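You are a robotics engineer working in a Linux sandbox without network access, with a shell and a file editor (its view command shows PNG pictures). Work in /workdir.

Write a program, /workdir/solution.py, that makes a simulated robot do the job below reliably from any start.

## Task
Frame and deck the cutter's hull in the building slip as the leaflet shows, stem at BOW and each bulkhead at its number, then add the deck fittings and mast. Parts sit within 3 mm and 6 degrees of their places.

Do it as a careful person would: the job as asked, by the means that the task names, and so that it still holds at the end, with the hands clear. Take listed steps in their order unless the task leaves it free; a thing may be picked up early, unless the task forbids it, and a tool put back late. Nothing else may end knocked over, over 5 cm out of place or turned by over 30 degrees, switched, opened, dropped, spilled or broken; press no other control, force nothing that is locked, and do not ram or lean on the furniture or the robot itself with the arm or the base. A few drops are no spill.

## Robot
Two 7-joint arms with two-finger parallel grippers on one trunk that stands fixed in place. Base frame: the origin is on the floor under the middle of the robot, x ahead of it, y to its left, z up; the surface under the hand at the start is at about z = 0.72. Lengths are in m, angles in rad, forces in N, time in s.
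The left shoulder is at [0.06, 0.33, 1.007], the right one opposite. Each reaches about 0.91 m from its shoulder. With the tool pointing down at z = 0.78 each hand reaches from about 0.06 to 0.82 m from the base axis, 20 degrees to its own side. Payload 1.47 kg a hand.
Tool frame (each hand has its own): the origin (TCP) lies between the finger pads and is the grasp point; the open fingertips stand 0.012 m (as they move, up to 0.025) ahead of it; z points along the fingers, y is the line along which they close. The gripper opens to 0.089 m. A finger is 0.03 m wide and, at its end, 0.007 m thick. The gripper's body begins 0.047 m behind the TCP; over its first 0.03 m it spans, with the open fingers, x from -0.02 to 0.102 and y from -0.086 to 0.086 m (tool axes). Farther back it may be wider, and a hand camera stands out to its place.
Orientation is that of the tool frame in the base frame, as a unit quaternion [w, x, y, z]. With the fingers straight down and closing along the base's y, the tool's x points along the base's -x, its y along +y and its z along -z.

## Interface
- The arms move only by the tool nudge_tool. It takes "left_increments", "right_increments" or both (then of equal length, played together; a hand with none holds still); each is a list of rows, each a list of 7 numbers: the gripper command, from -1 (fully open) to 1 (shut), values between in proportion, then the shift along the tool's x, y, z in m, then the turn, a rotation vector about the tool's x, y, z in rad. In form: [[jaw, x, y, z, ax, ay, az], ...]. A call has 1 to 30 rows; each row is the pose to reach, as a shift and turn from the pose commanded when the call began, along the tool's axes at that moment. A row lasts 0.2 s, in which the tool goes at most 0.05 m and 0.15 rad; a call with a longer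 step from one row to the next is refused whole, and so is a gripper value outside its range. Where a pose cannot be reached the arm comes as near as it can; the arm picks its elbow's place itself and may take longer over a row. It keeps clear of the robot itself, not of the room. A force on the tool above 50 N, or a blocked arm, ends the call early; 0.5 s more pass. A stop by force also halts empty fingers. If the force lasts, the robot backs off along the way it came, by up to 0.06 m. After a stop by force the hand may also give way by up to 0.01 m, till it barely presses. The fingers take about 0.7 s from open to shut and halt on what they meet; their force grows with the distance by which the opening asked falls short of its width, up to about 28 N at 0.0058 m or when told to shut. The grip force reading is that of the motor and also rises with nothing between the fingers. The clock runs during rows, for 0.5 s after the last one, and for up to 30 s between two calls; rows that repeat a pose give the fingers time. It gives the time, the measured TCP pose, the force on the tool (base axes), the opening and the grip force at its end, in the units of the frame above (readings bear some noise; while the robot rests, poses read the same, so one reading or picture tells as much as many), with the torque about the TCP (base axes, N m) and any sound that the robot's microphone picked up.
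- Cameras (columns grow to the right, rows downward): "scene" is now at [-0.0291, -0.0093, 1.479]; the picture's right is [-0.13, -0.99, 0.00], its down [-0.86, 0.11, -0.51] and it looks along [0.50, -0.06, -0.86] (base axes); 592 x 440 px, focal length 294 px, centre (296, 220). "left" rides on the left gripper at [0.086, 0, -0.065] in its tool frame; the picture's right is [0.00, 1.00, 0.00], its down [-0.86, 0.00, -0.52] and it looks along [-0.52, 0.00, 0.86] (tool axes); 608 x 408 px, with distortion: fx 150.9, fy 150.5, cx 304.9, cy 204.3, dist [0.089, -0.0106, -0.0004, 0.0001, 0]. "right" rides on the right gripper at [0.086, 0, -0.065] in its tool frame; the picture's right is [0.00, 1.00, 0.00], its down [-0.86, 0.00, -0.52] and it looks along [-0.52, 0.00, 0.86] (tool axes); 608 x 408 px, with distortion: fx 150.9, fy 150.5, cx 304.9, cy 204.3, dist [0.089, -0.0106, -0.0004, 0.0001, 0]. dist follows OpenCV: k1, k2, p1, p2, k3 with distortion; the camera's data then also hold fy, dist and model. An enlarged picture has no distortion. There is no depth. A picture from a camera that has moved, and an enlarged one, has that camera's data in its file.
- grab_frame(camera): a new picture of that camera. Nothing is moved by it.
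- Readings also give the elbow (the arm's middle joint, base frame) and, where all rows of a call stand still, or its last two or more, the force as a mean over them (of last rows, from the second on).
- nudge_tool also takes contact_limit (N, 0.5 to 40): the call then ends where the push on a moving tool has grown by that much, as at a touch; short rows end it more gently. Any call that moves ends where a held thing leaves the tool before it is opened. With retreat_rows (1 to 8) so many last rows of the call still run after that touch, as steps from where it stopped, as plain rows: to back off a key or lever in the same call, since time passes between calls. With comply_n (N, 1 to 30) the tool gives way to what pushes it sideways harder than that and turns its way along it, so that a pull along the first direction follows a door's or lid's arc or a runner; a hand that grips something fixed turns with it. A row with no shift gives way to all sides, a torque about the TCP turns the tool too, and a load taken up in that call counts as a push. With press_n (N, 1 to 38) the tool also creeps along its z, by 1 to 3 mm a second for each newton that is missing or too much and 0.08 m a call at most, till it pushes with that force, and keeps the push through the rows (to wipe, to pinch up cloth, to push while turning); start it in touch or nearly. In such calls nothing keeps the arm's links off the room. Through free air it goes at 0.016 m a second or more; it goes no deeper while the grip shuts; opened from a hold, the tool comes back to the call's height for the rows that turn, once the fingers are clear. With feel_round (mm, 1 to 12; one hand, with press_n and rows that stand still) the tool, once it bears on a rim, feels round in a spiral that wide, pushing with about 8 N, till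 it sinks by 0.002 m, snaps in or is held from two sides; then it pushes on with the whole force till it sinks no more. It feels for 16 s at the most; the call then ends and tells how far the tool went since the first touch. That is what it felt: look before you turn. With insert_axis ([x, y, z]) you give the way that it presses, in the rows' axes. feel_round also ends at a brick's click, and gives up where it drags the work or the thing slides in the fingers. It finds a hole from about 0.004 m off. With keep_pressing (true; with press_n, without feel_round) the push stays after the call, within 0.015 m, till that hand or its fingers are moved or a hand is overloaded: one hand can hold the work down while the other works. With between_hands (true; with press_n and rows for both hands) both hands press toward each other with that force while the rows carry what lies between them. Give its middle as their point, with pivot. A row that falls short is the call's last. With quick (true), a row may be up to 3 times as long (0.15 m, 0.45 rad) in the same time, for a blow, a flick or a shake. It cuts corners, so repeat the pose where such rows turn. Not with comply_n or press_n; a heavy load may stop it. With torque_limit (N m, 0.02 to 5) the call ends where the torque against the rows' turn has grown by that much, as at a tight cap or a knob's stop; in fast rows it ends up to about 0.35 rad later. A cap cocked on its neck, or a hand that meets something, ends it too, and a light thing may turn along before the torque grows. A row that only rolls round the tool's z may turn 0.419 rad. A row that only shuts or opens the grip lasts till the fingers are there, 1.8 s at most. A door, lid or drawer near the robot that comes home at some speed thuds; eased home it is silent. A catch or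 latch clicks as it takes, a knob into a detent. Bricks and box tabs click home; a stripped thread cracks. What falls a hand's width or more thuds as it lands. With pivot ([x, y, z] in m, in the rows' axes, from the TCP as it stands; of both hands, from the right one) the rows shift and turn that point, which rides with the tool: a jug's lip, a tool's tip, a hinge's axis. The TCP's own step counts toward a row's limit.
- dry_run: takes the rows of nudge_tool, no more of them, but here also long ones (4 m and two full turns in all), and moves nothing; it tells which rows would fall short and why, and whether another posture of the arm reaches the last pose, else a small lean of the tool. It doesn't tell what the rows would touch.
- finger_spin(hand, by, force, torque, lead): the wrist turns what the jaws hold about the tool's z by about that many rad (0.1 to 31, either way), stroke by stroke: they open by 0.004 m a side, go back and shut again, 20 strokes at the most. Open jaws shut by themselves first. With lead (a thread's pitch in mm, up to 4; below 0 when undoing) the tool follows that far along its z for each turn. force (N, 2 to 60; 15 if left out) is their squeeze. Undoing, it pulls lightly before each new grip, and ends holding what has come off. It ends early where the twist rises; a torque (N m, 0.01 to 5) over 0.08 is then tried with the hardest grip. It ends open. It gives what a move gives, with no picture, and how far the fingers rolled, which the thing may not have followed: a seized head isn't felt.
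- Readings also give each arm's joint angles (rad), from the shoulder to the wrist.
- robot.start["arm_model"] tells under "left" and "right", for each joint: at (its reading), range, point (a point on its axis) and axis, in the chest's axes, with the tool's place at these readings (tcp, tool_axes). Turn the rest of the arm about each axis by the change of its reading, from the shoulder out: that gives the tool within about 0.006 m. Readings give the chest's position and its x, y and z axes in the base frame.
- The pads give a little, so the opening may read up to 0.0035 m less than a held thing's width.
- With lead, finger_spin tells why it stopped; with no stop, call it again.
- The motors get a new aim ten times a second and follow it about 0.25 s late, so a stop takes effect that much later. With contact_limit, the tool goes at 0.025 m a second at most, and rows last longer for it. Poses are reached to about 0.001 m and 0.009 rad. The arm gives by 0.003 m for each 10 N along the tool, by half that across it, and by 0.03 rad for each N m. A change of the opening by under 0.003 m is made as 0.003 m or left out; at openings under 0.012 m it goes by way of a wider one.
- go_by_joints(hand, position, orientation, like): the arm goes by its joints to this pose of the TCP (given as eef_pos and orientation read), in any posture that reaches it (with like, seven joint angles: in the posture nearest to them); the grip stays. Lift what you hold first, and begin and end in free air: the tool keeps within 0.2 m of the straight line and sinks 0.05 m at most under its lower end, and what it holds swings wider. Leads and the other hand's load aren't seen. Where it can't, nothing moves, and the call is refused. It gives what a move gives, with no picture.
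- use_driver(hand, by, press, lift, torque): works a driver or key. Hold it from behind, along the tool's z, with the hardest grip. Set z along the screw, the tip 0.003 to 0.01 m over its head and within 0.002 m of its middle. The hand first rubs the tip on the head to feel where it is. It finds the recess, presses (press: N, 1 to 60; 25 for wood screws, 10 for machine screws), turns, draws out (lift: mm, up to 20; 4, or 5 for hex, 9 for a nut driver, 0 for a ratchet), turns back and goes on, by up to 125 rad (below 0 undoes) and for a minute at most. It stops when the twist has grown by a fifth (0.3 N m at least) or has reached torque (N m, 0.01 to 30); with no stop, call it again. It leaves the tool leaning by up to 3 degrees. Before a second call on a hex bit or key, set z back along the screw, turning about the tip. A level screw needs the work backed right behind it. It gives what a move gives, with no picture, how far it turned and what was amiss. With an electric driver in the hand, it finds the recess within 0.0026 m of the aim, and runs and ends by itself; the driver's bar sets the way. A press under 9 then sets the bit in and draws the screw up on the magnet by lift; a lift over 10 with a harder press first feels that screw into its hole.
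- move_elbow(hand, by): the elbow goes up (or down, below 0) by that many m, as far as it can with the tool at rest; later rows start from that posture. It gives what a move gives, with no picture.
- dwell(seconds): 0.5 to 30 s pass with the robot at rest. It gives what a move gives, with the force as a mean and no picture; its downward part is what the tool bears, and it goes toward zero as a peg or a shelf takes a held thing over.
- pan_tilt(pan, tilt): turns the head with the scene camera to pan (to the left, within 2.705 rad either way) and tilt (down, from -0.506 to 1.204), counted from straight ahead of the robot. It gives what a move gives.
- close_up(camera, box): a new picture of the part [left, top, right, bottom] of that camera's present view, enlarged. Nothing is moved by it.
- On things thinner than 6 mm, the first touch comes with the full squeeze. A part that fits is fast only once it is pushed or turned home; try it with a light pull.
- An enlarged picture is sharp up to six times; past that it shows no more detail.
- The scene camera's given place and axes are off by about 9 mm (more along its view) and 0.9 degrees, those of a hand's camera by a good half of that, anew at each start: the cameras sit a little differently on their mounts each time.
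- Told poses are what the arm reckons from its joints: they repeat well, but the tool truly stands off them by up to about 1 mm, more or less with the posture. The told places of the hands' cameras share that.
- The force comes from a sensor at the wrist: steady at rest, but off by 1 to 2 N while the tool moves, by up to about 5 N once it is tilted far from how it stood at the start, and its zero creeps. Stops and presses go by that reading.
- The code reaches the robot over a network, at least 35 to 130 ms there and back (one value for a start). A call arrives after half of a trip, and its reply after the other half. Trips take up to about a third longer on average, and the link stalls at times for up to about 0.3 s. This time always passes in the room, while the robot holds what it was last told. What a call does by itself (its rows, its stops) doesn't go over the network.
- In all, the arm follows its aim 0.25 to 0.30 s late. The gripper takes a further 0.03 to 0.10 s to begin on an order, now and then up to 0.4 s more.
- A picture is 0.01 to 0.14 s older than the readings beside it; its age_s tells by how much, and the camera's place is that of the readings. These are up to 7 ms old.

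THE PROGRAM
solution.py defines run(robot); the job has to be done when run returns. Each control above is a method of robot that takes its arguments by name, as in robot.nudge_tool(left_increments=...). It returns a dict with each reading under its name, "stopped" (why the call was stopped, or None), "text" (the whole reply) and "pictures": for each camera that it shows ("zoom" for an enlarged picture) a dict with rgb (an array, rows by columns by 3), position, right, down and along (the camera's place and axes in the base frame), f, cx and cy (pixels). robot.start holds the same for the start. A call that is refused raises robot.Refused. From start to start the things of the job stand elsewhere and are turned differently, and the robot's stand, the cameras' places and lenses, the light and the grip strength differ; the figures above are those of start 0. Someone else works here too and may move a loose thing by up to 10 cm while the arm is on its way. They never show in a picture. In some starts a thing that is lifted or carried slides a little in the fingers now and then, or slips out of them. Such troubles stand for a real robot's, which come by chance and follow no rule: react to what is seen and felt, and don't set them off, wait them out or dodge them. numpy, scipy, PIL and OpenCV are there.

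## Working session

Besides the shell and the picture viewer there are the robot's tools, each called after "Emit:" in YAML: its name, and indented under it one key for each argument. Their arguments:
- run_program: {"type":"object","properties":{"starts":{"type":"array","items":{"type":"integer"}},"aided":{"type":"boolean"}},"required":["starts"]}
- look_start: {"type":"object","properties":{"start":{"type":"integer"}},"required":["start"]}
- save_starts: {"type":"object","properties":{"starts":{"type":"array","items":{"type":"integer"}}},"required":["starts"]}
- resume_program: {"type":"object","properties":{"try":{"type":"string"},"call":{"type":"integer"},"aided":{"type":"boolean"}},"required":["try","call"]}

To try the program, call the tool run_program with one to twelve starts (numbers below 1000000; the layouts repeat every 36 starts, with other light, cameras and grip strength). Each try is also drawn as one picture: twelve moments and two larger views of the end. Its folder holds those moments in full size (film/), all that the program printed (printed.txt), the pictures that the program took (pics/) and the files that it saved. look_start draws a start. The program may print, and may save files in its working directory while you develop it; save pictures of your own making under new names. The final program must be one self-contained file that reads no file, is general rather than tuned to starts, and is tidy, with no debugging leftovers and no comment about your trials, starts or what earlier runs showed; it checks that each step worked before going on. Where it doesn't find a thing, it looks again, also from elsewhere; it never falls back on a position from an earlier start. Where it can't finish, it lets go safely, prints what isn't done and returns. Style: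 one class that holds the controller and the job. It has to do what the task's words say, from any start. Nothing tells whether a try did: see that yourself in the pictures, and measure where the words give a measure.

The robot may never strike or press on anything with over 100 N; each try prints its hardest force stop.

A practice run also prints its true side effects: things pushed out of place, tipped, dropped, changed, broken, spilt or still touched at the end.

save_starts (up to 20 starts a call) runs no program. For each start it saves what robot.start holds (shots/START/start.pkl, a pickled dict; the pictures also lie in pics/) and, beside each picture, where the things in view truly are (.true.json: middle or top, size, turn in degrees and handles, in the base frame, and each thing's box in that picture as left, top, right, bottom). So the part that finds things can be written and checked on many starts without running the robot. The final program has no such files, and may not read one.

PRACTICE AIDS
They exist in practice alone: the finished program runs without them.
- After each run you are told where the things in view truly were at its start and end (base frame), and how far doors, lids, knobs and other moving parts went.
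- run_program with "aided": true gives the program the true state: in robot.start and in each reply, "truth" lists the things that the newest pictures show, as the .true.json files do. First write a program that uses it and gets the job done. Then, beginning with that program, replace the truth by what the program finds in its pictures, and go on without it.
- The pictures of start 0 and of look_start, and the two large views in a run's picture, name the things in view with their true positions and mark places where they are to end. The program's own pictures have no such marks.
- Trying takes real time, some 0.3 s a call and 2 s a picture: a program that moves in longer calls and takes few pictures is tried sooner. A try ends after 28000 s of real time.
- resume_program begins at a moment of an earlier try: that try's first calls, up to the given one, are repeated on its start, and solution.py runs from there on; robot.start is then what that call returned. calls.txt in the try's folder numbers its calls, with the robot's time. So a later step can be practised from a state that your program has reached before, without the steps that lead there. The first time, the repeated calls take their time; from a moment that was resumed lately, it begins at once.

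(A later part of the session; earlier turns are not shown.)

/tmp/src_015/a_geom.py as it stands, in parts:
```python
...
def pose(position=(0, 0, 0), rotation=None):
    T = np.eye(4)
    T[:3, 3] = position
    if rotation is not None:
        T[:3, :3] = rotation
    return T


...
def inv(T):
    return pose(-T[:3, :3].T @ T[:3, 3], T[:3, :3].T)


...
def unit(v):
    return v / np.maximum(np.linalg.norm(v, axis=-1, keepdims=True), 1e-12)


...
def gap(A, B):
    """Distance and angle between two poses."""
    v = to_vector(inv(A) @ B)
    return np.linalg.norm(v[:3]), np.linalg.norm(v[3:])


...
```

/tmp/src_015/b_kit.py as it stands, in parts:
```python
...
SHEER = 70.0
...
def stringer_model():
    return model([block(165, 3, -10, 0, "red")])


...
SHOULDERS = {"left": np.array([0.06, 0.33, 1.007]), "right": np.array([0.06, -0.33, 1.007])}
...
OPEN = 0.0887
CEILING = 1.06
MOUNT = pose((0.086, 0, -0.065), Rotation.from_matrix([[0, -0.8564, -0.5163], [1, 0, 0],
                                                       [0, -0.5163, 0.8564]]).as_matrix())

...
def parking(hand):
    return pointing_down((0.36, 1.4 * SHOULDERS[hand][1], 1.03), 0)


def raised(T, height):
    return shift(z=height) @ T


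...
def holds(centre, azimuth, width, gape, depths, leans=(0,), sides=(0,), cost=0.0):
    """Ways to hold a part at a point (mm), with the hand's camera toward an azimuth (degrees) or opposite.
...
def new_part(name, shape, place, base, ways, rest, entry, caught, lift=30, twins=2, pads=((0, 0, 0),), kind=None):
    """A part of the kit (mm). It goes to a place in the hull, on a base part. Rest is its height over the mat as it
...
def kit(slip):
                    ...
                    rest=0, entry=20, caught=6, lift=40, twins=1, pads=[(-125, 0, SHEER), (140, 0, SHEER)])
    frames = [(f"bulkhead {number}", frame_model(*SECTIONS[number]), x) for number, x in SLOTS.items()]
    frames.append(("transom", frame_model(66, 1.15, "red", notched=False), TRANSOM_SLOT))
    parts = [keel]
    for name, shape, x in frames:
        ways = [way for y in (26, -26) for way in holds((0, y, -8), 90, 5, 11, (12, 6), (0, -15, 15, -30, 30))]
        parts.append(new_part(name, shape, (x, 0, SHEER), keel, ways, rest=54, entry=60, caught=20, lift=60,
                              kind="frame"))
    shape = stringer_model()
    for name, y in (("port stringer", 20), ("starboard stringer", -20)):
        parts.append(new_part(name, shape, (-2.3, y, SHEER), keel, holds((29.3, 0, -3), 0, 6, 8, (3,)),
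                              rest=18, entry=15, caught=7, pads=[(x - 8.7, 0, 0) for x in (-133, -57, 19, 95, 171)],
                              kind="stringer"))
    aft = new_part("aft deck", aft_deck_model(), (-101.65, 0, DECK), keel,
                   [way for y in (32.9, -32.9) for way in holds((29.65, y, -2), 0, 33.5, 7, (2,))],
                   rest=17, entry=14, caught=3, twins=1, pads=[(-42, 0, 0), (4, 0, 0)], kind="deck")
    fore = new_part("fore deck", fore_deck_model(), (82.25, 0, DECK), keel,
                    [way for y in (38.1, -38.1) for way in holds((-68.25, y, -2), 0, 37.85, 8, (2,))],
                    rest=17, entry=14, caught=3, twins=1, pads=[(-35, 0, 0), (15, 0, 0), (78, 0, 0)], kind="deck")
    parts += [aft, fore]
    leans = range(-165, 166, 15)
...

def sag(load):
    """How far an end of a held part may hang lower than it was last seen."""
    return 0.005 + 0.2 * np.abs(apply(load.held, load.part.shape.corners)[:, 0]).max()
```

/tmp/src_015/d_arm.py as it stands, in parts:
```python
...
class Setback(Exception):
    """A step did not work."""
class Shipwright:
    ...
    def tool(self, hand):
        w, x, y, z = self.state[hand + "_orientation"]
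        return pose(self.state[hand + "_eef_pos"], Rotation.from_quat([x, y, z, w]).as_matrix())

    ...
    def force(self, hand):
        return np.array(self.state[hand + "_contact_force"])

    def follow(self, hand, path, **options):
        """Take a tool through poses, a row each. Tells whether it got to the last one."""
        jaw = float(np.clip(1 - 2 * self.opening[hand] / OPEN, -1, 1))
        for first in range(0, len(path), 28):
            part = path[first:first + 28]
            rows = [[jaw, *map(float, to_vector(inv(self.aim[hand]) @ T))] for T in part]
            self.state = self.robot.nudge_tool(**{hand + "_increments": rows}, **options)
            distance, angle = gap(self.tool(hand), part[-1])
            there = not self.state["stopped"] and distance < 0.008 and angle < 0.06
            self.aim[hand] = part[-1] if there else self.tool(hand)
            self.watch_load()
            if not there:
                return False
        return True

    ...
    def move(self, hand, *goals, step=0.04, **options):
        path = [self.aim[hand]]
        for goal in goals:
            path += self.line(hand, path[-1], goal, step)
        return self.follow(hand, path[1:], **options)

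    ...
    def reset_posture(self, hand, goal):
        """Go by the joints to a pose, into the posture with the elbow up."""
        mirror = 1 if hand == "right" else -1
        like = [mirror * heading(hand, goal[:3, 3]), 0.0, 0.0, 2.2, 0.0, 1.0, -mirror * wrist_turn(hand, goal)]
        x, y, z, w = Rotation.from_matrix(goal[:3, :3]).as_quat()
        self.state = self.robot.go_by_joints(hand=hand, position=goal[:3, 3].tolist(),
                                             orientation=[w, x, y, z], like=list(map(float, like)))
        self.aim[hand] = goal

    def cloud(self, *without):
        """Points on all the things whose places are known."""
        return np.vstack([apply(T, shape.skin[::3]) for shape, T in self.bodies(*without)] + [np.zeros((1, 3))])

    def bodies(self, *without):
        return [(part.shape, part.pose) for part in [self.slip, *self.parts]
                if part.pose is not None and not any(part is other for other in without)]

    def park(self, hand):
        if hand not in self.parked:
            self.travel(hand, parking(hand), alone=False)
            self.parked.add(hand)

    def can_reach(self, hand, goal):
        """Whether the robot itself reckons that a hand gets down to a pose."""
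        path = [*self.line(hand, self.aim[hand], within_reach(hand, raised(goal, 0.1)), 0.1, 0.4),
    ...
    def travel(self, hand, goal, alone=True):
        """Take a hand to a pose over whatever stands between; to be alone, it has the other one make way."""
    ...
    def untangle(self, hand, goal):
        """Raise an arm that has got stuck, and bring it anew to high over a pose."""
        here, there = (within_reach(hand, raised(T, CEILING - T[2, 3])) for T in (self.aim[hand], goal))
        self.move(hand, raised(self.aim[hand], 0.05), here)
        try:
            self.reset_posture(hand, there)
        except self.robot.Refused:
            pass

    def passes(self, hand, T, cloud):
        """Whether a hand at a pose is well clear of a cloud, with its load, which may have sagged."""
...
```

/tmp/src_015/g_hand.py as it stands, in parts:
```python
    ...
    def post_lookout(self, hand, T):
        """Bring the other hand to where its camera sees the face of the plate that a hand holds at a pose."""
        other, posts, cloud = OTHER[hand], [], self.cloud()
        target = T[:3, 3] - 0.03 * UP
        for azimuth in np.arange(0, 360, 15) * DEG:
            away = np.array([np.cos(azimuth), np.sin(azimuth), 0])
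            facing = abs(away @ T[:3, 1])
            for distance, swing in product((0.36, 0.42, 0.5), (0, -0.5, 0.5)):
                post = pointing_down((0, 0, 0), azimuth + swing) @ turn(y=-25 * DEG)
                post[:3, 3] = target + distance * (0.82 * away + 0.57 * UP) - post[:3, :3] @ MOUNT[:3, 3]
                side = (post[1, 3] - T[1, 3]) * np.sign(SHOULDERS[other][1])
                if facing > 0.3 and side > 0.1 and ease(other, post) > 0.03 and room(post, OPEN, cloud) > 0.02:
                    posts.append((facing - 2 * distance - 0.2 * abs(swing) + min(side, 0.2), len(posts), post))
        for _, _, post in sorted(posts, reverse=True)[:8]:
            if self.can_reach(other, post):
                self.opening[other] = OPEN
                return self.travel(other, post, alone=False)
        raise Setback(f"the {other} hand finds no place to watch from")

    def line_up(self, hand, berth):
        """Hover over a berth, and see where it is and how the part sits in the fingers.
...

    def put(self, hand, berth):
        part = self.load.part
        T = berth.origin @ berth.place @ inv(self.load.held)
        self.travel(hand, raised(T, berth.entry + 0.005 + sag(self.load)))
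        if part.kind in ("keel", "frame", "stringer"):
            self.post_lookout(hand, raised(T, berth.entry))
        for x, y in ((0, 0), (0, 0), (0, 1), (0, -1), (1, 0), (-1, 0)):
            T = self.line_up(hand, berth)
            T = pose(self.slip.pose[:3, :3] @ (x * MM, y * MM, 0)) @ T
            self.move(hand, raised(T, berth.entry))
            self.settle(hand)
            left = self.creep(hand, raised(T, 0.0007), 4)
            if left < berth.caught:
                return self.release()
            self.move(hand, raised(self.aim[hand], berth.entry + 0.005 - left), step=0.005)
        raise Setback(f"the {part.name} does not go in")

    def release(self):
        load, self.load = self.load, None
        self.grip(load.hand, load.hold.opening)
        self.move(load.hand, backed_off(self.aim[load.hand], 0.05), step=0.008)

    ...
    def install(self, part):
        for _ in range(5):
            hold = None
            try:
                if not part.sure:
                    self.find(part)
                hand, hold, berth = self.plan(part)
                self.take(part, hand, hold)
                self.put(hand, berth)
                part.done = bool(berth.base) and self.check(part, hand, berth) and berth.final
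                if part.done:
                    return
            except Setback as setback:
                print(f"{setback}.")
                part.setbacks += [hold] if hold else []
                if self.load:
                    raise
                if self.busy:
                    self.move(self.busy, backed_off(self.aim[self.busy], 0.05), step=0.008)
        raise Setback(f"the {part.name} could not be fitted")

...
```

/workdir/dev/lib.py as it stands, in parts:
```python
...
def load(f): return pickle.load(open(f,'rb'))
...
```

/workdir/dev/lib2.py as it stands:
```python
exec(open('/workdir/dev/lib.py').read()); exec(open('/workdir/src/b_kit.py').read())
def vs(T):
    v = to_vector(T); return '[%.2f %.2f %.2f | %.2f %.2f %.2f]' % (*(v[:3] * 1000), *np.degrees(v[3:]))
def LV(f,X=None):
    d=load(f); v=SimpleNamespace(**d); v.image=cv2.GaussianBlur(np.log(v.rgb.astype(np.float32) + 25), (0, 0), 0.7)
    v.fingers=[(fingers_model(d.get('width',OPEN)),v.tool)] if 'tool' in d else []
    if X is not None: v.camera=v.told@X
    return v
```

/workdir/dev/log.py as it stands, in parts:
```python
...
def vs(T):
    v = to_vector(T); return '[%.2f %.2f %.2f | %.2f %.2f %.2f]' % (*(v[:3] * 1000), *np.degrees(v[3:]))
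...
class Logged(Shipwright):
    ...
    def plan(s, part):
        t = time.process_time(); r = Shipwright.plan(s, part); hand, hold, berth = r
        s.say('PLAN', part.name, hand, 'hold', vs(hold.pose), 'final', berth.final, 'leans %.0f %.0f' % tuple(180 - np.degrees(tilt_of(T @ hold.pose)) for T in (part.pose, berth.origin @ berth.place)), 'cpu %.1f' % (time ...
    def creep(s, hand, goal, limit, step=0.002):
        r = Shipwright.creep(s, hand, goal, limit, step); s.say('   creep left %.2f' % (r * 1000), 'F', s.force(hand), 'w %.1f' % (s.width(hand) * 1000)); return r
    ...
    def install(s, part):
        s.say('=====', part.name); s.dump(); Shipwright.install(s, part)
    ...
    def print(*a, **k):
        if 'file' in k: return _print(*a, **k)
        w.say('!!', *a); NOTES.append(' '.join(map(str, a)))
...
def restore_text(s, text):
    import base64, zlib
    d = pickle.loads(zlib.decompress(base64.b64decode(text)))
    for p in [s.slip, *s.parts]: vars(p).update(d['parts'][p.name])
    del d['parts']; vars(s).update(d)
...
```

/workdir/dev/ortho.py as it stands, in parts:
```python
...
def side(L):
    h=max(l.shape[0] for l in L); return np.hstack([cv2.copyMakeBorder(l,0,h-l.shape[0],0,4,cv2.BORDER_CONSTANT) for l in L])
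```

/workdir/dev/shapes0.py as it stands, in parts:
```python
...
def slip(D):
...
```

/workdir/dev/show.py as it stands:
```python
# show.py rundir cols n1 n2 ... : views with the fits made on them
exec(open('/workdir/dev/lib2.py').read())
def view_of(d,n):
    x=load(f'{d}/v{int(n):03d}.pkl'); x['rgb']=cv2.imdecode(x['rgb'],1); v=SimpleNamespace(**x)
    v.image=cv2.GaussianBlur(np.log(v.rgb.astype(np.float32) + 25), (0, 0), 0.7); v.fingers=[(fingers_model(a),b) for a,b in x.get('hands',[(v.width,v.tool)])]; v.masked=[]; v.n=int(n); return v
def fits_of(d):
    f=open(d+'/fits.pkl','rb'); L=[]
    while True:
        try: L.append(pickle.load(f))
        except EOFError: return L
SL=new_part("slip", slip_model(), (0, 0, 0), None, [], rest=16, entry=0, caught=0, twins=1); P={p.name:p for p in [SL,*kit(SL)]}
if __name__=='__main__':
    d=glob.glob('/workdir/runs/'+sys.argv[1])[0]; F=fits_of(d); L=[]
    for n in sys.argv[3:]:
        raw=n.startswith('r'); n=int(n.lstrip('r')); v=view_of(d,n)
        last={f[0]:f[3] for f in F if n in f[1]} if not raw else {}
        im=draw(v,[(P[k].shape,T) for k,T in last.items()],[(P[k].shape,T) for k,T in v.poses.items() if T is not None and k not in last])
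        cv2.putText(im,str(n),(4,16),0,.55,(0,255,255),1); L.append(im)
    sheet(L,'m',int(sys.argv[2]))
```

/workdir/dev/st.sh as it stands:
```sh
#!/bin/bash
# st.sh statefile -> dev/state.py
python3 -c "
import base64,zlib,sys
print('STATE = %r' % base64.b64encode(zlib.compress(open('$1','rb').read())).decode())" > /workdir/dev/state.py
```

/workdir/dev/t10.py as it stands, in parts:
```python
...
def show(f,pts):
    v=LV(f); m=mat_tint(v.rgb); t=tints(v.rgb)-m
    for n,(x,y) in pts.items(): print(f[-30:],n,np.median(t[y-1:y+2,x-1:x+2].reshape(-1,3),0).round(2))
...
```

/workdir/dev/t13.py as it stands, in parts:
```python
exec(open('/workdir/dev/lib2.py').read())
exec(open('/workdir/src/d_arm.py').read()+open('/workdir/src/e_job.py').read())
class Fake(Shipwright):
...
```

```bash
cd /workdir
python3 - <<'E'
p='src/b_kit.py'; s=open(p).read()
s=s.replace('''    shape = stringer_model()
    for name, y in (("port stringer", 20), ("starboard stringer", -20)):
        parts.append(new_part(name, shape, (-2.3, y, SHEER), keel, holds((29.3, 0, -3), 0, 6, 8, (3,)),
                              rest=18,''','''    shape = stringer_model()
    ways = [way for x in (-122.7, -84.7, -46.7, -8.7, 29.3)
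            for way in holds((x, 0, -3), 0, 6, 7, (3, 1.5), cost=abs(x) / 100)]
    for name, y in (("port stringer", 20), ("starboard stringer", -20)):
        parts.append(new_part(name, shape, (-2.3, y, SHEER), keel, ways, rest=18,''')
s=s.replace('''rest=18, entry=15, caught=7, pads=[(x - 8.7, 0, 0) for x in (-133, -57, 19, 95, 171)],
                              kind="stringer"))''','''rest=18, entry=15, caught=7,
                              pads=[(x - 8.7, 0, 0) for x in (-133, -57, 19, 95, 171)], kind="stringer"))''')
s=s.replace('''CEILING = 1.06
''','''CEILING = 1.06
SIDE_STIFFNESS = 6000
''')
s=s.replace('''def sag(load):''','''def dithers():
    """Small steps to all sides, in widening rings."""
    ring = np.array([(0, -1, 0), (0, 1, 0), (1, 0, 0), (-1, 0, 0), (1, -1, 0), (-1, 1, 0), (1, 1, 0), (-1, -1, 0)])
    return iter(np.r_[0.0008 * ring, 0.0016 * ring[:4]])


def sag(load):''')
open(p,'w').write(s)

p='src/d_arm.py'; s=open(p).read()
s=s.replace('''            self.state = self.robot.nudge_tool(**{hand + "_increments": rows}, **options)
            distance, angle = gap(self.tool(hand), part[-1])
            there = not self.state["stopped"] and distance < 0.008 and angle < 0.06
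            self.aim[hand]''','''            for rows, more in ((rows, options), ([[jaw, 0, 0, 0, 0, 0, 0]] * 4, {})):
                self.state = self.robot.nudge_tool(**{hand + "_increments": rows}, **more)
                distance, angle = gap(self.tool(hand), part[-1])
                there = not self.state["stopped"] and distance < 0.008 and angle < 0.06
                if there or self.state["stopped"]:
                    break
            self.aim[hand]''')
s=s.replace('''        self.state = self.robot.go_by_joints(hand=hand, position=goal[:3, 3].tolist(),
                                             orientation=[w, x, y, z], like=list(map(float, like)))
        self.aim[hand] = goal
''','''        try:
            self.state = self.robot.go_by_joints(hand=hand, position=goal[:3, 3].tolist(),
                                                 orientation=[w, x, y, z], like=list(map(float, like)))
        except self.robot.Refused:
            return
        self.aim[hand] = goal if gap(goal, self.tool(hand))[0] < 0.008 else self.tool(hand)

    def wound_up(self, hand):
        """Whether the upper arm has twisted far from its usual posture."""
        return abs(self.state[hand + "_joint angles"][2]) > 1.4
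''')
s=s.replace('''            self.travel(hand, parking(hand), alone=False)
            self.parked.add(hand)
''','''            self.travel(hand, parking(hand), alone=False)
            if self.wound_up(hand):
                self.reset_posture(hand, parking(hand))
            self.parked.add(hand)
''')
s=s.replace('''        try:
            self.reset_posture(hand, there)
        except self.robot.Refused:
            pass
''','''        self.reset_posture(hand, there)
''')
open(p,'w').write(s)

p='src/g_hand.py'; s=open(p).read()
a=s.index('    def put(self, hand, berth):'); b=s.index('    def release(self):')
s=s[:a]+'''    def lower(self, hand, T, caught):
        """Feel a part down to a tool pose. Where it meets something, it gives way to a push from the side,
        or else tries a little to each side. Tells whether the part is down, or caught in its berth."""
        rest, lowest = self.force(hand), np.inf
        offset = np.zeros(3)
        for peck in range(30):
            left = self.creep(hand, raised(pose(offset) @ T, 0.0007), 4)
            push = (self.force(hand) - rest) * (1, 1, 0)
            pushed = np.linalg.norm(push) > 1.2 and np.linalg.norm(offset) < 0.003
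            if left < 0.002 or left < caught and not pushed:
                return True
            if pushed:
                offset = offset + push / SIDE_STIFFNESS + 0.0002 * unit(push)
            if left < lowest - 0.001:
                lowest, centre, steps = left, offset, dithers()
            if not pushed:
                step = next(steps, None)
                if step is None:
                    break
                offset = centre + self.slip.pose[:3, :3] @ step
            self.move(hand, raised(self.aim[hand], 0.002), raised(pose(offset) @ T, left + 0.003), step=0.002)
        return left < caught

    def put(self, hand, berth):
        part = self.load.part
        T = berth.origin @ berth.place @ inv(self.load.held)
        self.travel(hand, raised(T, berth.entry + 0.005 + sag(self.load)))
        if berth.base:
            self.post_lookout(hand, raised(T, berth.entry))
        for _ in range(3):
            T = self.line_up(hand, berth)
            if self.lower(hand, T, berth.caught):
                return self.release()
            self.move(hand, raised(self.aim[hand], berth.entry + 0.005 - (self.aim[hand] - T)[2, 3]), step=0.005)
        raise Setback(f"the {part.name} does not go in")

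'''+s[b:]
s=s.replace('''        raise Setback(f"the {other} hand finds no place to watch from")
''','')
s=s.replace('''                hand, hold, berth = self.plan(part)
''','''                if self.busy and self.wound_up(self.busy):
                    self.park(self.busy)
                hand, hold, berth = self.plan(part)
''')
open(p,'w').write(s)
E
grep -n "state\[" src/d_arm.py | head -20; python3 - <<'E'
import pickle
d=pickle.load(open('/workdir/shots/0/start.pkl','rb')); print([k for k in d])
E
cat > dev/e9.py <<'E'
def main(w):
    w.restore_text(STATE)
    for part in w.parts:
        if not part.done: w.install(part)
    for hand in SHOULDERS: w.park(hand)
E
./mk.sh dev/log.py dev/state.py dev/e9.py
```

```text
30:        w, x, y, z = self.state[hand + "_orientation"]
31:        return pose(self.state[hand + "_eef_pos"], Rotation.from_quat([x, y, z, w]).as_matrix())
34:        return self.state[hand + "_gripper_width"]
37:        return np.array(self.state[hand + "_contact_force"])
48:                there = not self.state["stopped"] and distance < 0.008 and angle < 0.06
49:                if there or self.state["stopped"]:
118:        return abs(self.state[hand + "_joint angles"][2]) > 1.4
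['stopped', 'text', 'time', 'left_eef_pos', 'left_orientation', 'left_contact_force', 'left_wrist_torque', 'left_gripper_width', 'left_finger_force', 'left_joint angles', 'left_elbow', 'right_eef_pos', 'right_orientation', 'right_contact_force', 'right_wrist_torque', 'right_gripper_width', 'right_finger_force', 'right_joint angles', 'right_elbow', 'chest position', 'chest axes', 'head pan, tilt', 'pictures', 'arm_model']
```

Emit:
resume_program:
  try: "015_start8"
  call: 657
  aided: true

```text
start 8: the program ran to its end; ended at 1724 s after 434 calls; force stops 1, the hardest at 103 N; side effects: none; picture: runs/017_start8/film.png
truly, at the start (base frame, m): false keel middle [0.598, -0.155, 0.77], turned -90.0 degrees; bulkhead middle [0.438, 0.195, 0.756], turned 0.0 degrees; bulkhead middle [0.574, 0.195, 0.756], turned 0.0 degrees; bulkhead middle [0.336, 0.195, 0.756], turned 0.0 degrees; bulkhead middle [0.506, 0.195, 0.756], turned 0.0 degrees; bulkhead middle [0.608, 0.195, 0.756], turned 0.0 degrees; bulkhead middle [0.404, 0.195, 0.756], turned 0.0 degrees; bulkhead middle [0.54, 0.195, 0.756], turned 0.0 degrees; bulkhead middle [0.37, 0.195, 0.756], turned 0.0 degrees; bulkhead middle [0.472, 0.195, 0.756], turned 0.0 degrees; transom middle [0.565, 0.093, 0.756], turned -90.0 degrees; deck stringer middle [0.408, -0.082, 0.742], turned -90.0 degrees; deck stringer middle [0.37, -0.082, 0.742], turned -90.0 degrees; aft deck middle [0.357, -0.353, 0.743], turned -90.0 degrees; fore deck middle [0.512, -0.512, 0.743], turned 0.0 degrees; skylight middle [0.278, 0.132, 0.736], turned -22.0 degrees
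truly, at the end (base frame, m): false keel middle [0.501, -0.154, 0.786], turned -90.0 degrees; bulkhead middle [0.5, -0.301, 0.788], turned -90.0 degrees; bulkhead middle [0.5, -0.263, 0.788], turned -90.0 degrees; bulkhead middle [0.5, -0.225, 0.788], turned -90.0 degrees; bulkhead middle [0.501, -0.187, 0.788], turned -90.0 degrees; bulkhead middle [0.501, -0.149, 0.788], turned -90.0 degrees; bulkhead middle [0.501, -0.111, 0.788], turned -90.0 degrees; bulkhead middle [0.501, -0.074, 0.788], turned -90.0 degrees; bulkhead middle [0.501, -0.035, 0.788], turned -90.0 degrees; bulkhead middle [0.501, 0.002, 0.788], turned -90.0 degrees; transom middle [0.501, 0.029, 0.788], turned -90.0 degrees; deck stringer middle [0.481, -0.139, 0.81], turned -90.0 degrees; deck stringer middle [0.52, -0.14, 0.81], turned -90.0 degrees; aft deck middle [0.501, -0.04, 0.817], turned -90.0 degrees; fore deck middle [0.501, -0.224, 0.817], turned -90.0 degrees; skylight middle [0.5, -0.022, 0.826], turned 90.0 degrees
the fingers met something on their way to the starboard stringer. the companion slipped from the fingers. the companion is not where it was. there is no way to take the companion. there is no way to take the companion. there is no way to take the companion. GAVE UP the companion could not be fitted
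done 18 calls 434 time 1723.7 cpu 56
```

```bash
cd /workdir; cat runs/017_start8/log.txt | sed 's/ sd .*//; s/the force on the tool changed by as much as/touch/' | cut -c1-175 | awk '{k=$1 $3 $4 $5 $6; if (k!=last) print; last=k}' | grep -v "touch" | sed -n '/===== transom/,$p'
```

```text
   2 1044.9 ===== transom
   4 1051.2    SHORT left [-1.20 0.10 -11.30 | -0.11 -0.00 0.00] [360.00 462.00 1030.00 | 180.00 0.00 0.00] [-2.222, 1.009, 2.302, 2.251, -0.684, 1.674, 0.298] []
  10 1058.6 PLAN transom left hold [-0.00 -26.00 10.63 | 127.28 127.28 0.00] final True leans 1 0 cpu 0.5
  16 1068.6    fit transom v[1, 2] d [-0.13 0.39 -0.57 | 0.33 0.62 -0.23] sh 0.77/0.77 n 218
  19 1073.8    creep left 0.86 F [ 0.4 -0.4 -0.2] w 16.3
  21 1078.3    creep left 0.45 F [ 0.6 -0.3 -0.6] w 4.8
  27 1086.4    fit keel v[3] d [-0.97 0.38 0.15 | -0.33 -0.16 0.01] sh 0.79/0.83 n 188
  28 1086.4    fit keel v[4] d [1.01 -0.65 -0.21 | 0.07 0.03 -0.06] sh 0.93/0.91 n 159
  28 1086.4    fit transom v[3, 4] d [-0.48 -1.33 0.75 | 0.38 -0.42 -0.03] sh 0.94/0.87 n 165
  31 1089.3    fit keel v[5] d [-1.21 0.83 -0.43 | 0.28 0.03 -0.03] sh 0.95/0.94 n 152
  32 1089.3    fit keel v[6] d [1.08 -0.48 -0.03 | -0.08 -0.06 0.01] sh 0.92/0.90 n 167
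  32 1089.3    fit transom v[5, 6] d [-0.02 -0.18 -0.12 | 0.00 -0.04 -0.07] sh 0.94/0.82 n 165
  35 1097.1    creep left 26.16 F [ 0.2 -0.4 -0.4] w 4.8
  37 1099.7    creep left 26.17 F [ 0.2 -0.2 -0.5] w 4.8
  39 1104.4    creep left 0.89 F [-1.7 -0.2  0.7] w 4.8
  52 1127.1    fit keel v[7, 8] d [-1.25 -0.13 1.34 | -0.99 0.00 -0.09] sh 0.66/0.61 n 232
  52 1127.1    fit transom v[7, 8] d [-0.09 -0.33 -1.80 | 0.71 0.09 0.15] sh 0.91/0.77 n 192
  52 1127.1 CHECK transom True [-0.09 -0.33 -1.80 | 0.71 0.09 0.15]
  52 1127.1 ===== port stringer
  54 1127.1 PLAN port stringer left hold [29.30 0.00 18.69 | 180.00 0.00 0.00] final True leans 1 0 cpu 0.6
  60 1135.6    fit port stringer v[9, 10] d [-0.00 0.45 0.06 | -0.75 0.00 0.19] sh 0.98/0.98 n 129
  63 1140.6    creep left 0.40 F [ 0.1 -0.5 -0.1] w 13.1
  65 1144.1    creep left 0.45 F [ 0.1 -0.4 -0.6] w 6.0
  71 1153.4    fit keel v[11] d [-1.30 -0.05 -0.92 | -0.59 -0.02 -0.00] sh 0.84/0.83 n 204
  72 1153.4    fit keel v[12] d [1.04 -0.86 0.07 | 0.02 -0.10 -0.07] sh 0.95/0.94 n 509
  72 1153.4    fit port stringer v[11, 12] d [-0.74 0.23 -0.65 | 1.46 -0.07 0.03] sh 0.94/0.80 n 182
  75 1156.5    fit keel v[13] d [-1.53 0.28 0.09 | -0.46 0.04 -0.01] sh 0.88/0.84 n 227
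  76 1156.5    fit keel v[14] d [1.31 -1.11 -0.81 | 0.01 -0.13 -0.07] sh 0.93/0.92 n 548
  76 1156.5    fit port stringer v[13, 14] d [0.07 -0.04 0.66 | 0.98 0.03 0.04] sh 0.87/0.73 n 179
  79 1162.0    creep left 0.34 F [ 0.6 -0.1  0.4] w 6.0
  89 1179.8    fit keel v[15, 16] d [-1.07 0.21 0.86 | -0.77 -0.09 -0.02] sh 0.74/0.75 n 656
  89 1179.8    fit port stringer v[15, 16] d [-1.44 0.02 0.68 | -1.51 0.24 0.02] sh 0.88/0.91 n 162
  89 1179.8 CHECK port stringer True [-1.44 0.02 0.68 | -1.51 0.24 0.02]
  89 1179.8 ===== starboard stringer
  91 1179.8 PLAN starboard stringer left hold [-84.70 0.00 18.69 | 180.00 0.00 0.00] final True leans 1 0 cpu 0.5
 101 1193.4    fit starboard stringer v[17, 18] d [0.23 0.73 -0.16 | -0.91 -0.02 0.22] sh 0.98/0.97 n 133
 102 1195.0    STOP left stopped in row 1 (left hand): the force on the tool passed its limit at 103 F [0.5 0.2 0.3] w 0.0191
 106 1201.0    creep left 14.31 F [ 0.2 -0.3  0.7] w 13.6
 106 1201.0 !! the fingers met something on their way to the starboard stringer.
 124 1228.2 make_out starboard stringer -> starboard stringer v[19, 20, 21] [407.45 -81.26 746.99 | -0.42 0.40 -89.87] tilt 1 sh 0.98/0.98 col 0.45
 124 1228.2 found starboard stringer [407.45 -81.26 746.99 | -0.42 0.40 -89.87]
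 126 1228.2 PLAN starboard stringer right hold [-122.70 -0.00 18.69 | 0.00 180.00 0.00] final True leans 1 0 cpu 0.7
 132 1239.3    fit starboard stringer v[22, 23] d [-0.05 0.13 -0.81 | 0.00 0.25 -0.07] sh 0.95/0.92 n 128
 137 1246.6    creep left 0.39 F [-0.5  0.4  0.2] w 12.4
 139 1249.8    creep left 0.62 F [-1.   0.5 -0.2] w 6.0
 148 1263.9    fit keel v[24] d [-0.30 0.43 -0.18 | -0.38 -0.09 -0.06] sh 0.93/0.92 n 124
 149 1263.9    fit keel v[25] d [-0.95 0.68 -0.18 | 0.01 0.09 -0.15] sh 0.82/0.81 n 472
 149 1263.9    fit starboard stringer v[24, 25] d [0.32 0.19 2.54 | 0.16 -0.41 0.15] sh 0.85/0.73 n 150
 152 1267.2    fit keel v[26] d [-0.59 0.00 0.45 | -0.45 -0.05 -0.05] sh 0.92/0.92 n 95
 153 1267.2    fit keel v[27] d [-0.66 0.92 -0.83 | 0.02 0.05 -0.12] sh 0.78/0.78 n 188
 153 1267.2    fit starboard stringer v[26, 27] d [-0.42 -0.04 0.51 | 0.82 0.10 0.00] sh 0.92/0.88 n 160
 156 1272.8    creep left 0.32 F [-1.   0.4  1.3] w 6.0
 166 1291.6    fit keel v[28, 29] d [-0.06 0.45 -0.34 | -0.34 -0.12 -0.03] sh 0.90/0.89 n 612
 166 1291.6    fit starboard stringer v[28, 29] d [-0.44 -0.41 -0.66 | -0.82 0.14 -0.14] sh 0.96/0.94 n 127
 166 1291.6 CHECK starboard stringer True [-0.44 -0.41 -0.66 | -0.82 0.14 -0.14]
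 166 1291.6 ===== aft deck
 168 1291.6 PLAN aft deck right hold [29.65 -32.90 20.43 | 0.00 180.00 0.00] final True leans 1 0 cpu 0.1
 175 1302.7    fit aft deck v[30, 31] d [-0.02 0.42 -0.14 | 0.17 0.41 0.03] sh 0.97/0.96 n 661
 179 1308.9    creep left 0.65 F [-0.9  0.5  0.2] w 40.7
 181 1312.1    creep left 0.71 F [-1.   1.  -0.4] w 33.1
 188 1324.8    fit keel v[32] d [1.18 0.44 -1.23 | -0.14 0.00 -0.29] sh 0.92/0.89 n 50
 189 1324.8    fit keel v[33] d [-1.95 0.79 0.26 | 0.07 -0.02 0.24] sh 0.84/0.86 n 235
 189 1324.8    fit aft deck v[32, 33] d [-0.33 -0.39 1.24 | 0.79 0.06 0.46] sh 0.74/0.48 n 528
 194 1330.5    fit keel v[34] d [-0.39 0.44 -0.11 | -0.30 0.03 0.00] sh 0.84/0.81 n 65
 195 1330.5    fit keel v[35] d [-0.48 0.84 -0.96 | 0.10 0.07 0.04] sh 0.88/0.89 n 65
 195 1330.5    fit aft deck v[34, 35] d [-0.15 -0.16 0.61 | -0.32 -0.14 -0.03] sh 0.93/0.88 n 521
 200 1338.6    creep left 1.55 F [-0.9  0.6  0.8] w 33.1
 210 1357.7    fit keel v[36, 37] d [-0.49 -0.06 -0.42 | -0.59 -0.00 -0.05] sh 0.92/0.86 n 310
 210 1357.7    fit aft deck v[36, 37] d [0.27 -0.07 0.24 | 0.15 -0.05 0.28] sh 0.92/0.88 n 626
 210 1357.7 CHECK aft deck True [0.27 -0.07 0.24 | 0.15 -0.05 0.28]
 210 1357.7 ===== fore deck
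 212 1357.7 PLAN fore deck right hold [-68.25 38.10 20.07 | 180.00 0.00 0.00] final True leans 1 0 cpu 0.1
 220 1371.7    fit fore deck v[38, 39] d [0.40 0.28 -0.26 | 0.81 0.05 0.17] sh 0.97/0.97 n 661
 225 1378.5    creep left 0.67 F [-0.7  0.6  0.3] w 45.5
 227 1382.2    creep left 0.41 F [-0.8  0.8 -0.5] w 37.5
 235 1398.0    fit keel v[40] d [0.07 0.54 -0.46 | 0.19 -0.11 0.01] sh 0.85/0.84 n 22
 236 1398.0    fit keel v[41] d [-0.67 0.85 -0.31 | -0.09 0.03 -0.14] sh 0.83/0.83 n 378
 236 1398.0    fit fore deck v[40, 41] d [1.16 -0.18 1.53 | 0.17 -0.38 0.07] sh 0.92/0.89 n 669
 241 1403.9    fit keel v[42] d [0.28 0.87 0.39 | -0.18 0.09 -0.07] sh 0.86/0.89 n 30
 242 1403.9    fit keel v[43] d [-1.17 0.34 -0.83 | -0.39 -0.19 -0.34] sh 0.87/0.86 n 65
 242 1403.9    fit fore deck v[42, 43] d [0.27 -0.10 0.21 | 0.45 0.09 -0.07] sh 0.86/0.83 n 663
 245 1410.2    creep left 0.73 F [-0.9  0.4  0.1] w 37.5
 256 1430.1    fit keel v[44, 45] d [-1.33 0.40 0.33 | -0.33 -0.23 0.14] sh 0.83/0.83 n 155
 256 1430.1    fit fore deck v[44, 45] d [0.88 0.08 -0.44 | 0.06 0.28 -0.19] sh 0.92/0.91 n 783
 256 1430.1 CHECK fore deck True [0.88 0.08 -0.44 | 0.06 0.28 -0.19]
 256 1430.1 ===== windlass
 258 1430.1 PLAN windlass right hold [0.00 0.00 27.18 | 180.00 0.00 0.00] final True leans 0 0 cpu 4.5
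 264 1443.8    fit windlass v[46, 47] d [0.25 -0.05 -0.41 | -0.13 0.49 -0.05] sh 0.72/0.68 n 300
 267 1449.2    creep left 0.59 F [-1.   1.  -0.1] w 60.0
 269 1453.0    creep left 0.55 F [-0.8  0.5 -0.4] w 46.0
 279 1472.1    fit fore deck v[48] d [-1.98 0.44 0.65 | -0.32 -0.17 0.15] sh 0.89/0.88 n 117
 280 1472.1    fit fore deck v[49] d [0.16 0.57 -1.01 | -0.08 -0.03 0.26] sh 0.94/0.94 n 282
 280 1472.1    fit windlass v[48, 49] d [0.57 0.23 0.70 | -0.15 -1.84 0.20] sh 0.82/0.81 n 155
 283 1475.1    fit fore deck v[50] d [-2.00 0.71 0.44 | -0.36 -0.15 0.18] sh 0.98/0.98 n 90
 284 1475.1    fit fore deck v[51] d [0.13 0.19 -0.78 | -0.01 -0.04 0.23] sh 0.92/0.93 n 270
 284 1475.1    fit windlass v[50, 51] d [-0.17 -0.08 -0.25 | -0.11 -0.31 0.21] sh 0.75/0.75 n 176
 289 1482.6    creep left 0.66 F [-1.2 -2.2  1.6] w 46.0
 301 1503.5    fit fore deck v[52, 53] d [-1.38 0.58 0.10 | -0.53 0.02 0.03] sh 0.93/0.91 n 178
 301 1503.5    fit windlass v[52, 53] d [0.62 0.24 0.06 | -0.05 0.30 -0.03] sh 0.83/0.77 n 308
 301 1503.5 CHECK windlass True [0.62 0.24 0.06 | -0.05 0.30 -0.03]
 301 1503.5 ===== grating
 306 1512.9 PLAN grating right hold [0.00 0.00 26.45 | 180.00 0.00 0.00] final True leans 0 0 cpu 1.2
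 312 1522.4    fit grating v[54, 55] d [0.02 0.26 0.07 | 0.19 -0.19 -0.06] sh 0.88/0.87 n 1018
 315 1527.8    creep left 0.46 F [-0.6  0.9 -0.2] w 58.0
 317 1531.2    creep left 0.17 F [-0.9  0.7 -0.6] w 43.9
 325 1545.7    fit fore deck v[56] d [-1.86 0.51 0.32 | -0.42 -0.23 0.08] sh 0.98/0.98 n 73
 326 1545.7    fit fore deck v[57] d [-0.17 0.74 -0.78 | 0.10 -0.03 0.11] sh 0.93/0.94 n 209
 326 1545.7    fit grating v[56, 57] d [1.12 0.17 2.02 | -0.09 -0.14 0.02] sh 0.94/0.87 n 651
 330 1549.8    fit fore deck v[58] d [-1.64 0.84 0.57 | -0.36 -0.41 0.10] sh 0.94/0.94 n 80
 331 1549.8    fit fore deck v[59] d [-0.35 0.46 -1.00 | 0.06 0.11 0.06] sh 0.96/0.96 n 190
 331 1549.8    fit grating v[58, 59] d [0.11 -0.02 0.10 | -0.06 -0.04 0.02] sh 0.93/0.87 n 661
 334 1555.2    creep left 2.00 F [-1.4  0.4  0.3] w 43.9
 348 1578.2    fit fore deck v[60, 61] d [-1.18 0.87 0.55 | -0.93 -0.96 0.32] sh 0.91/0.89 n 122
 348 1578.2    fit grating v[60, 61] d [-0.37 0.04 0.52 | -0.45 -0.56 -0.07] sh 0.91/0.92 n 992
 348 1578.2 CHECK grating True [-0.37 0.04 0.52 | -0.45 -0.56 -0.07]
 348 1578.2 ===== skylight
 350 1578.2 PLAN skylight right hold [5.83 0.00 32.77 | 178.46 -0.00 -23.49] final True leans 9 15 cpu 0.4
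 356 1588.2    fit skylight v[62, 63] d [-1.75 -1.05 -0.14 | -0.58 1.00 1.55] sh 0.73/0.62 n 597
 359 1593.0    creep left 0.27 F [-0.9  0.5 -0.1] w 46.0
 361 1596.3    creep left 0.46 F [-1.   0.3 -0.2] w 32.0
 367 1609.1    fit aft deck v[64] d [-0.62 1.12 -0.27 | -0.31 -0.26 -0.13] sh 0.98/0.98 n 79
 368 1609.1    fit aft deck v[65] d [-0.34 0.26 -0.72 | -0.00 0.33 0.01] sh 0.91/0.91 n 298
 368 1609.1    fit skylight v[64, 65] d [2.62 0.17 0.85 | 0.05 -2.29 0.16] sh 0.86/0.71 n 369
 371 1612.3    fit aft deck v[66] d [-0.70 1.19 -0.23 | -0.55 -0.16 -0.07] sh 0.98/0.98 n 74
 372 1612.3    fit aft deck v[67] d [-0.25 0.07 -0.78 | 0.16 0.25 -0.00] sh 0.91/0.91 n 270
 372 1612.3    fit skylight v[66, 67] d [-0.00 0.01 0.01 | 0.01 -0.04 -0.03] sh 0.85/0.71 n 373
 375 1618.2    creep left 0.92 F [-1.2  0.1  1.5] w 32.0
 387 1638.7    fit aft deck v[68, 69] d [-0.25 1.12 -0.34 | -0.67 0.06 -0.01] sh 0.88/0.83 n 238
 387 1638.7    fit skylight v[68, 69] d [-0.41 0.17 -0.29 | -0.13 0.34 -0.09] sh 0.92/0.89 n 534
 387 1638.7 CHECK skylight True [-0.41 0.17 -0.29 | -0.13 0.34 -0.09]
 387 1638.7 ===== companion
 389 1638.7 PLAN companion right hold [0.00 0.00 30.89 | 180.00 0.00 0.00] final True leans 0 0 cpu 4.8
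 395 1652.1    fit companion v[70, 71] d [-0.00 -0.05 -0.16 | 0.16 0.21 -0.13] sh 0.90/0.82 n 226
 398 1657.4    creep left 0.74 F [-1.2  0.7  0.2] w 54.1
 400 1660.9    creep left 0.40 F [-0.9  1.2 -0.4] w 39.6
 401 1663.0    STOP right stopped in row 8 (right hand): the held thing left the tool; the commanded  F [-0.9  0.5 -0.5] w 0.0
 401 1663.0    TEXT ['heard: thud']
 401 1663.0 !! the companion slipped from the fingers.
 413 1680.2 make_out companion -> companion v[72, 73, 74] [305.41 -150.36 727.68 | 0.93 -4.67 -128.73] tilt 4 sh 0.79/0.74 col 0.50
 413 1680.2 found companion [305.41 -150.36 727.68 | 0.93 -4.67 -128.73]
 415 1680.2 PLAN companion right hold [-0.00 -0.00 30.89 | 0.00 180.00 0.00] final True leans 4 0 cpu 3.5
 421 1697.6    fit companion v[75, 76] d [-1.63 -0.15 0.88 | -3.77 5.22 -1.10] sh 0.46/0.42 n 229
 421 1697.6 !! the companion is not where it was.
 431 1713.0 make_out companion -> companion v[77, 78, 79] [304.92 -149.37 749.06 | 162.67 76.58 -0.75] tilt 179 sh 0.80/0.71 col 0.88
 431 1713.0 found companion [304.92 -149.37 749.06 | 162.67 76.58 -0.75]
 431 1713.0 !! there is no way to take the companion.
 432 1719.5 !! there is no way to take the companion.
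 433 1721.6 !! there is no way to take the companion.
 434 1723.7 !! GAVE UP the companion could not be fitted
```

View /workdir/runs/017_start8/film.png

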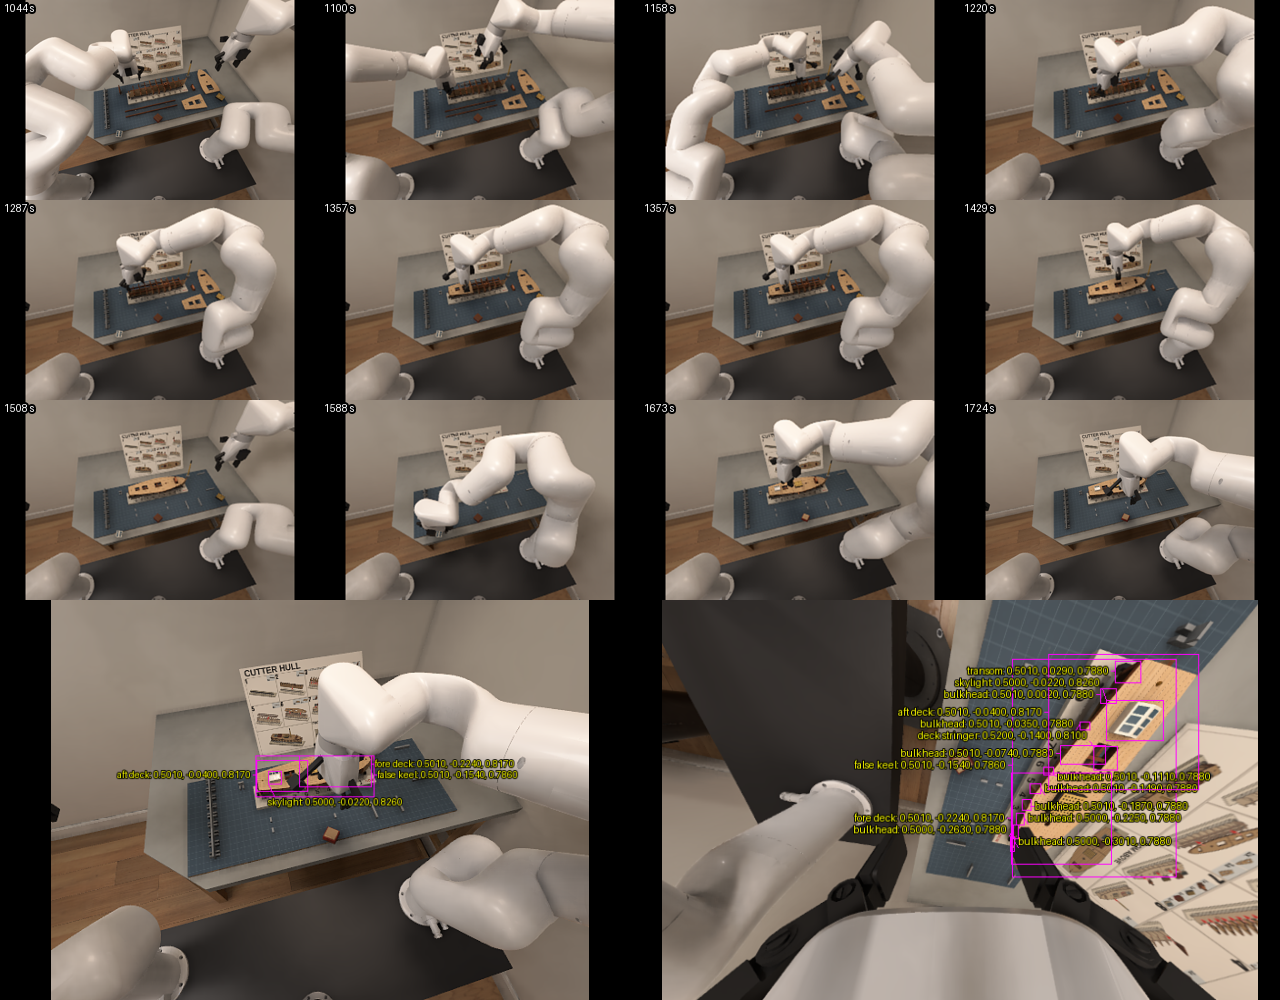

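```bash
cd /workdir
grep -n "STOP" runs/017_start8/log.txt | grep -v "changed by" | cut -c1-250; sed -n '100,107p' runs/017_start8/calls.txt; python3 - <<'E'
exec(open('/workdir/dev/show.py').read().split("if __name__")[0])
for n in (17,18,22,23):
    v=view_of('/workdir/runs/017_start8',n); print(n,vs(v.tool),v.width)
E
OMP_NUM_THREADS=1 python3 dev/show.py 017_start8 2 17 18 25 41
```

```text
43: 102 1195.0    STOP left stopped in row 1 (left hand): the force on the tool passed its limit at 103 F [0.5 0.2 0.3] w 0.0191
157: 401 1663.0    STOP right stopped in row 8 (right hand): the held thing left the tool; the commanded  F [-0.9  0.5 -0.5] w 0.0
100 139.2 s close_up
101 172.7 s nudge_tool
102 173.8 s nudge_tool
103 173.9 s close_up
104 176.9 s nudge_tool
105 178.0 s nudge_tool
106 179.0 s nudge_tool
107 179.1 s close_up
17 [410.54 4.10 816.54 | -174.79 42.43 0.10] 0.0883
18 [410.43 3.42 816.31 | 126.02 -126.79 -1.17] 0.0897
22 [406.72 41.46 843.63 | 174.88 42.62 -0.46] 0.0888
23 [407.02 40.73 813.60 | -126.95 -126.91 0.91] 0.0888
```

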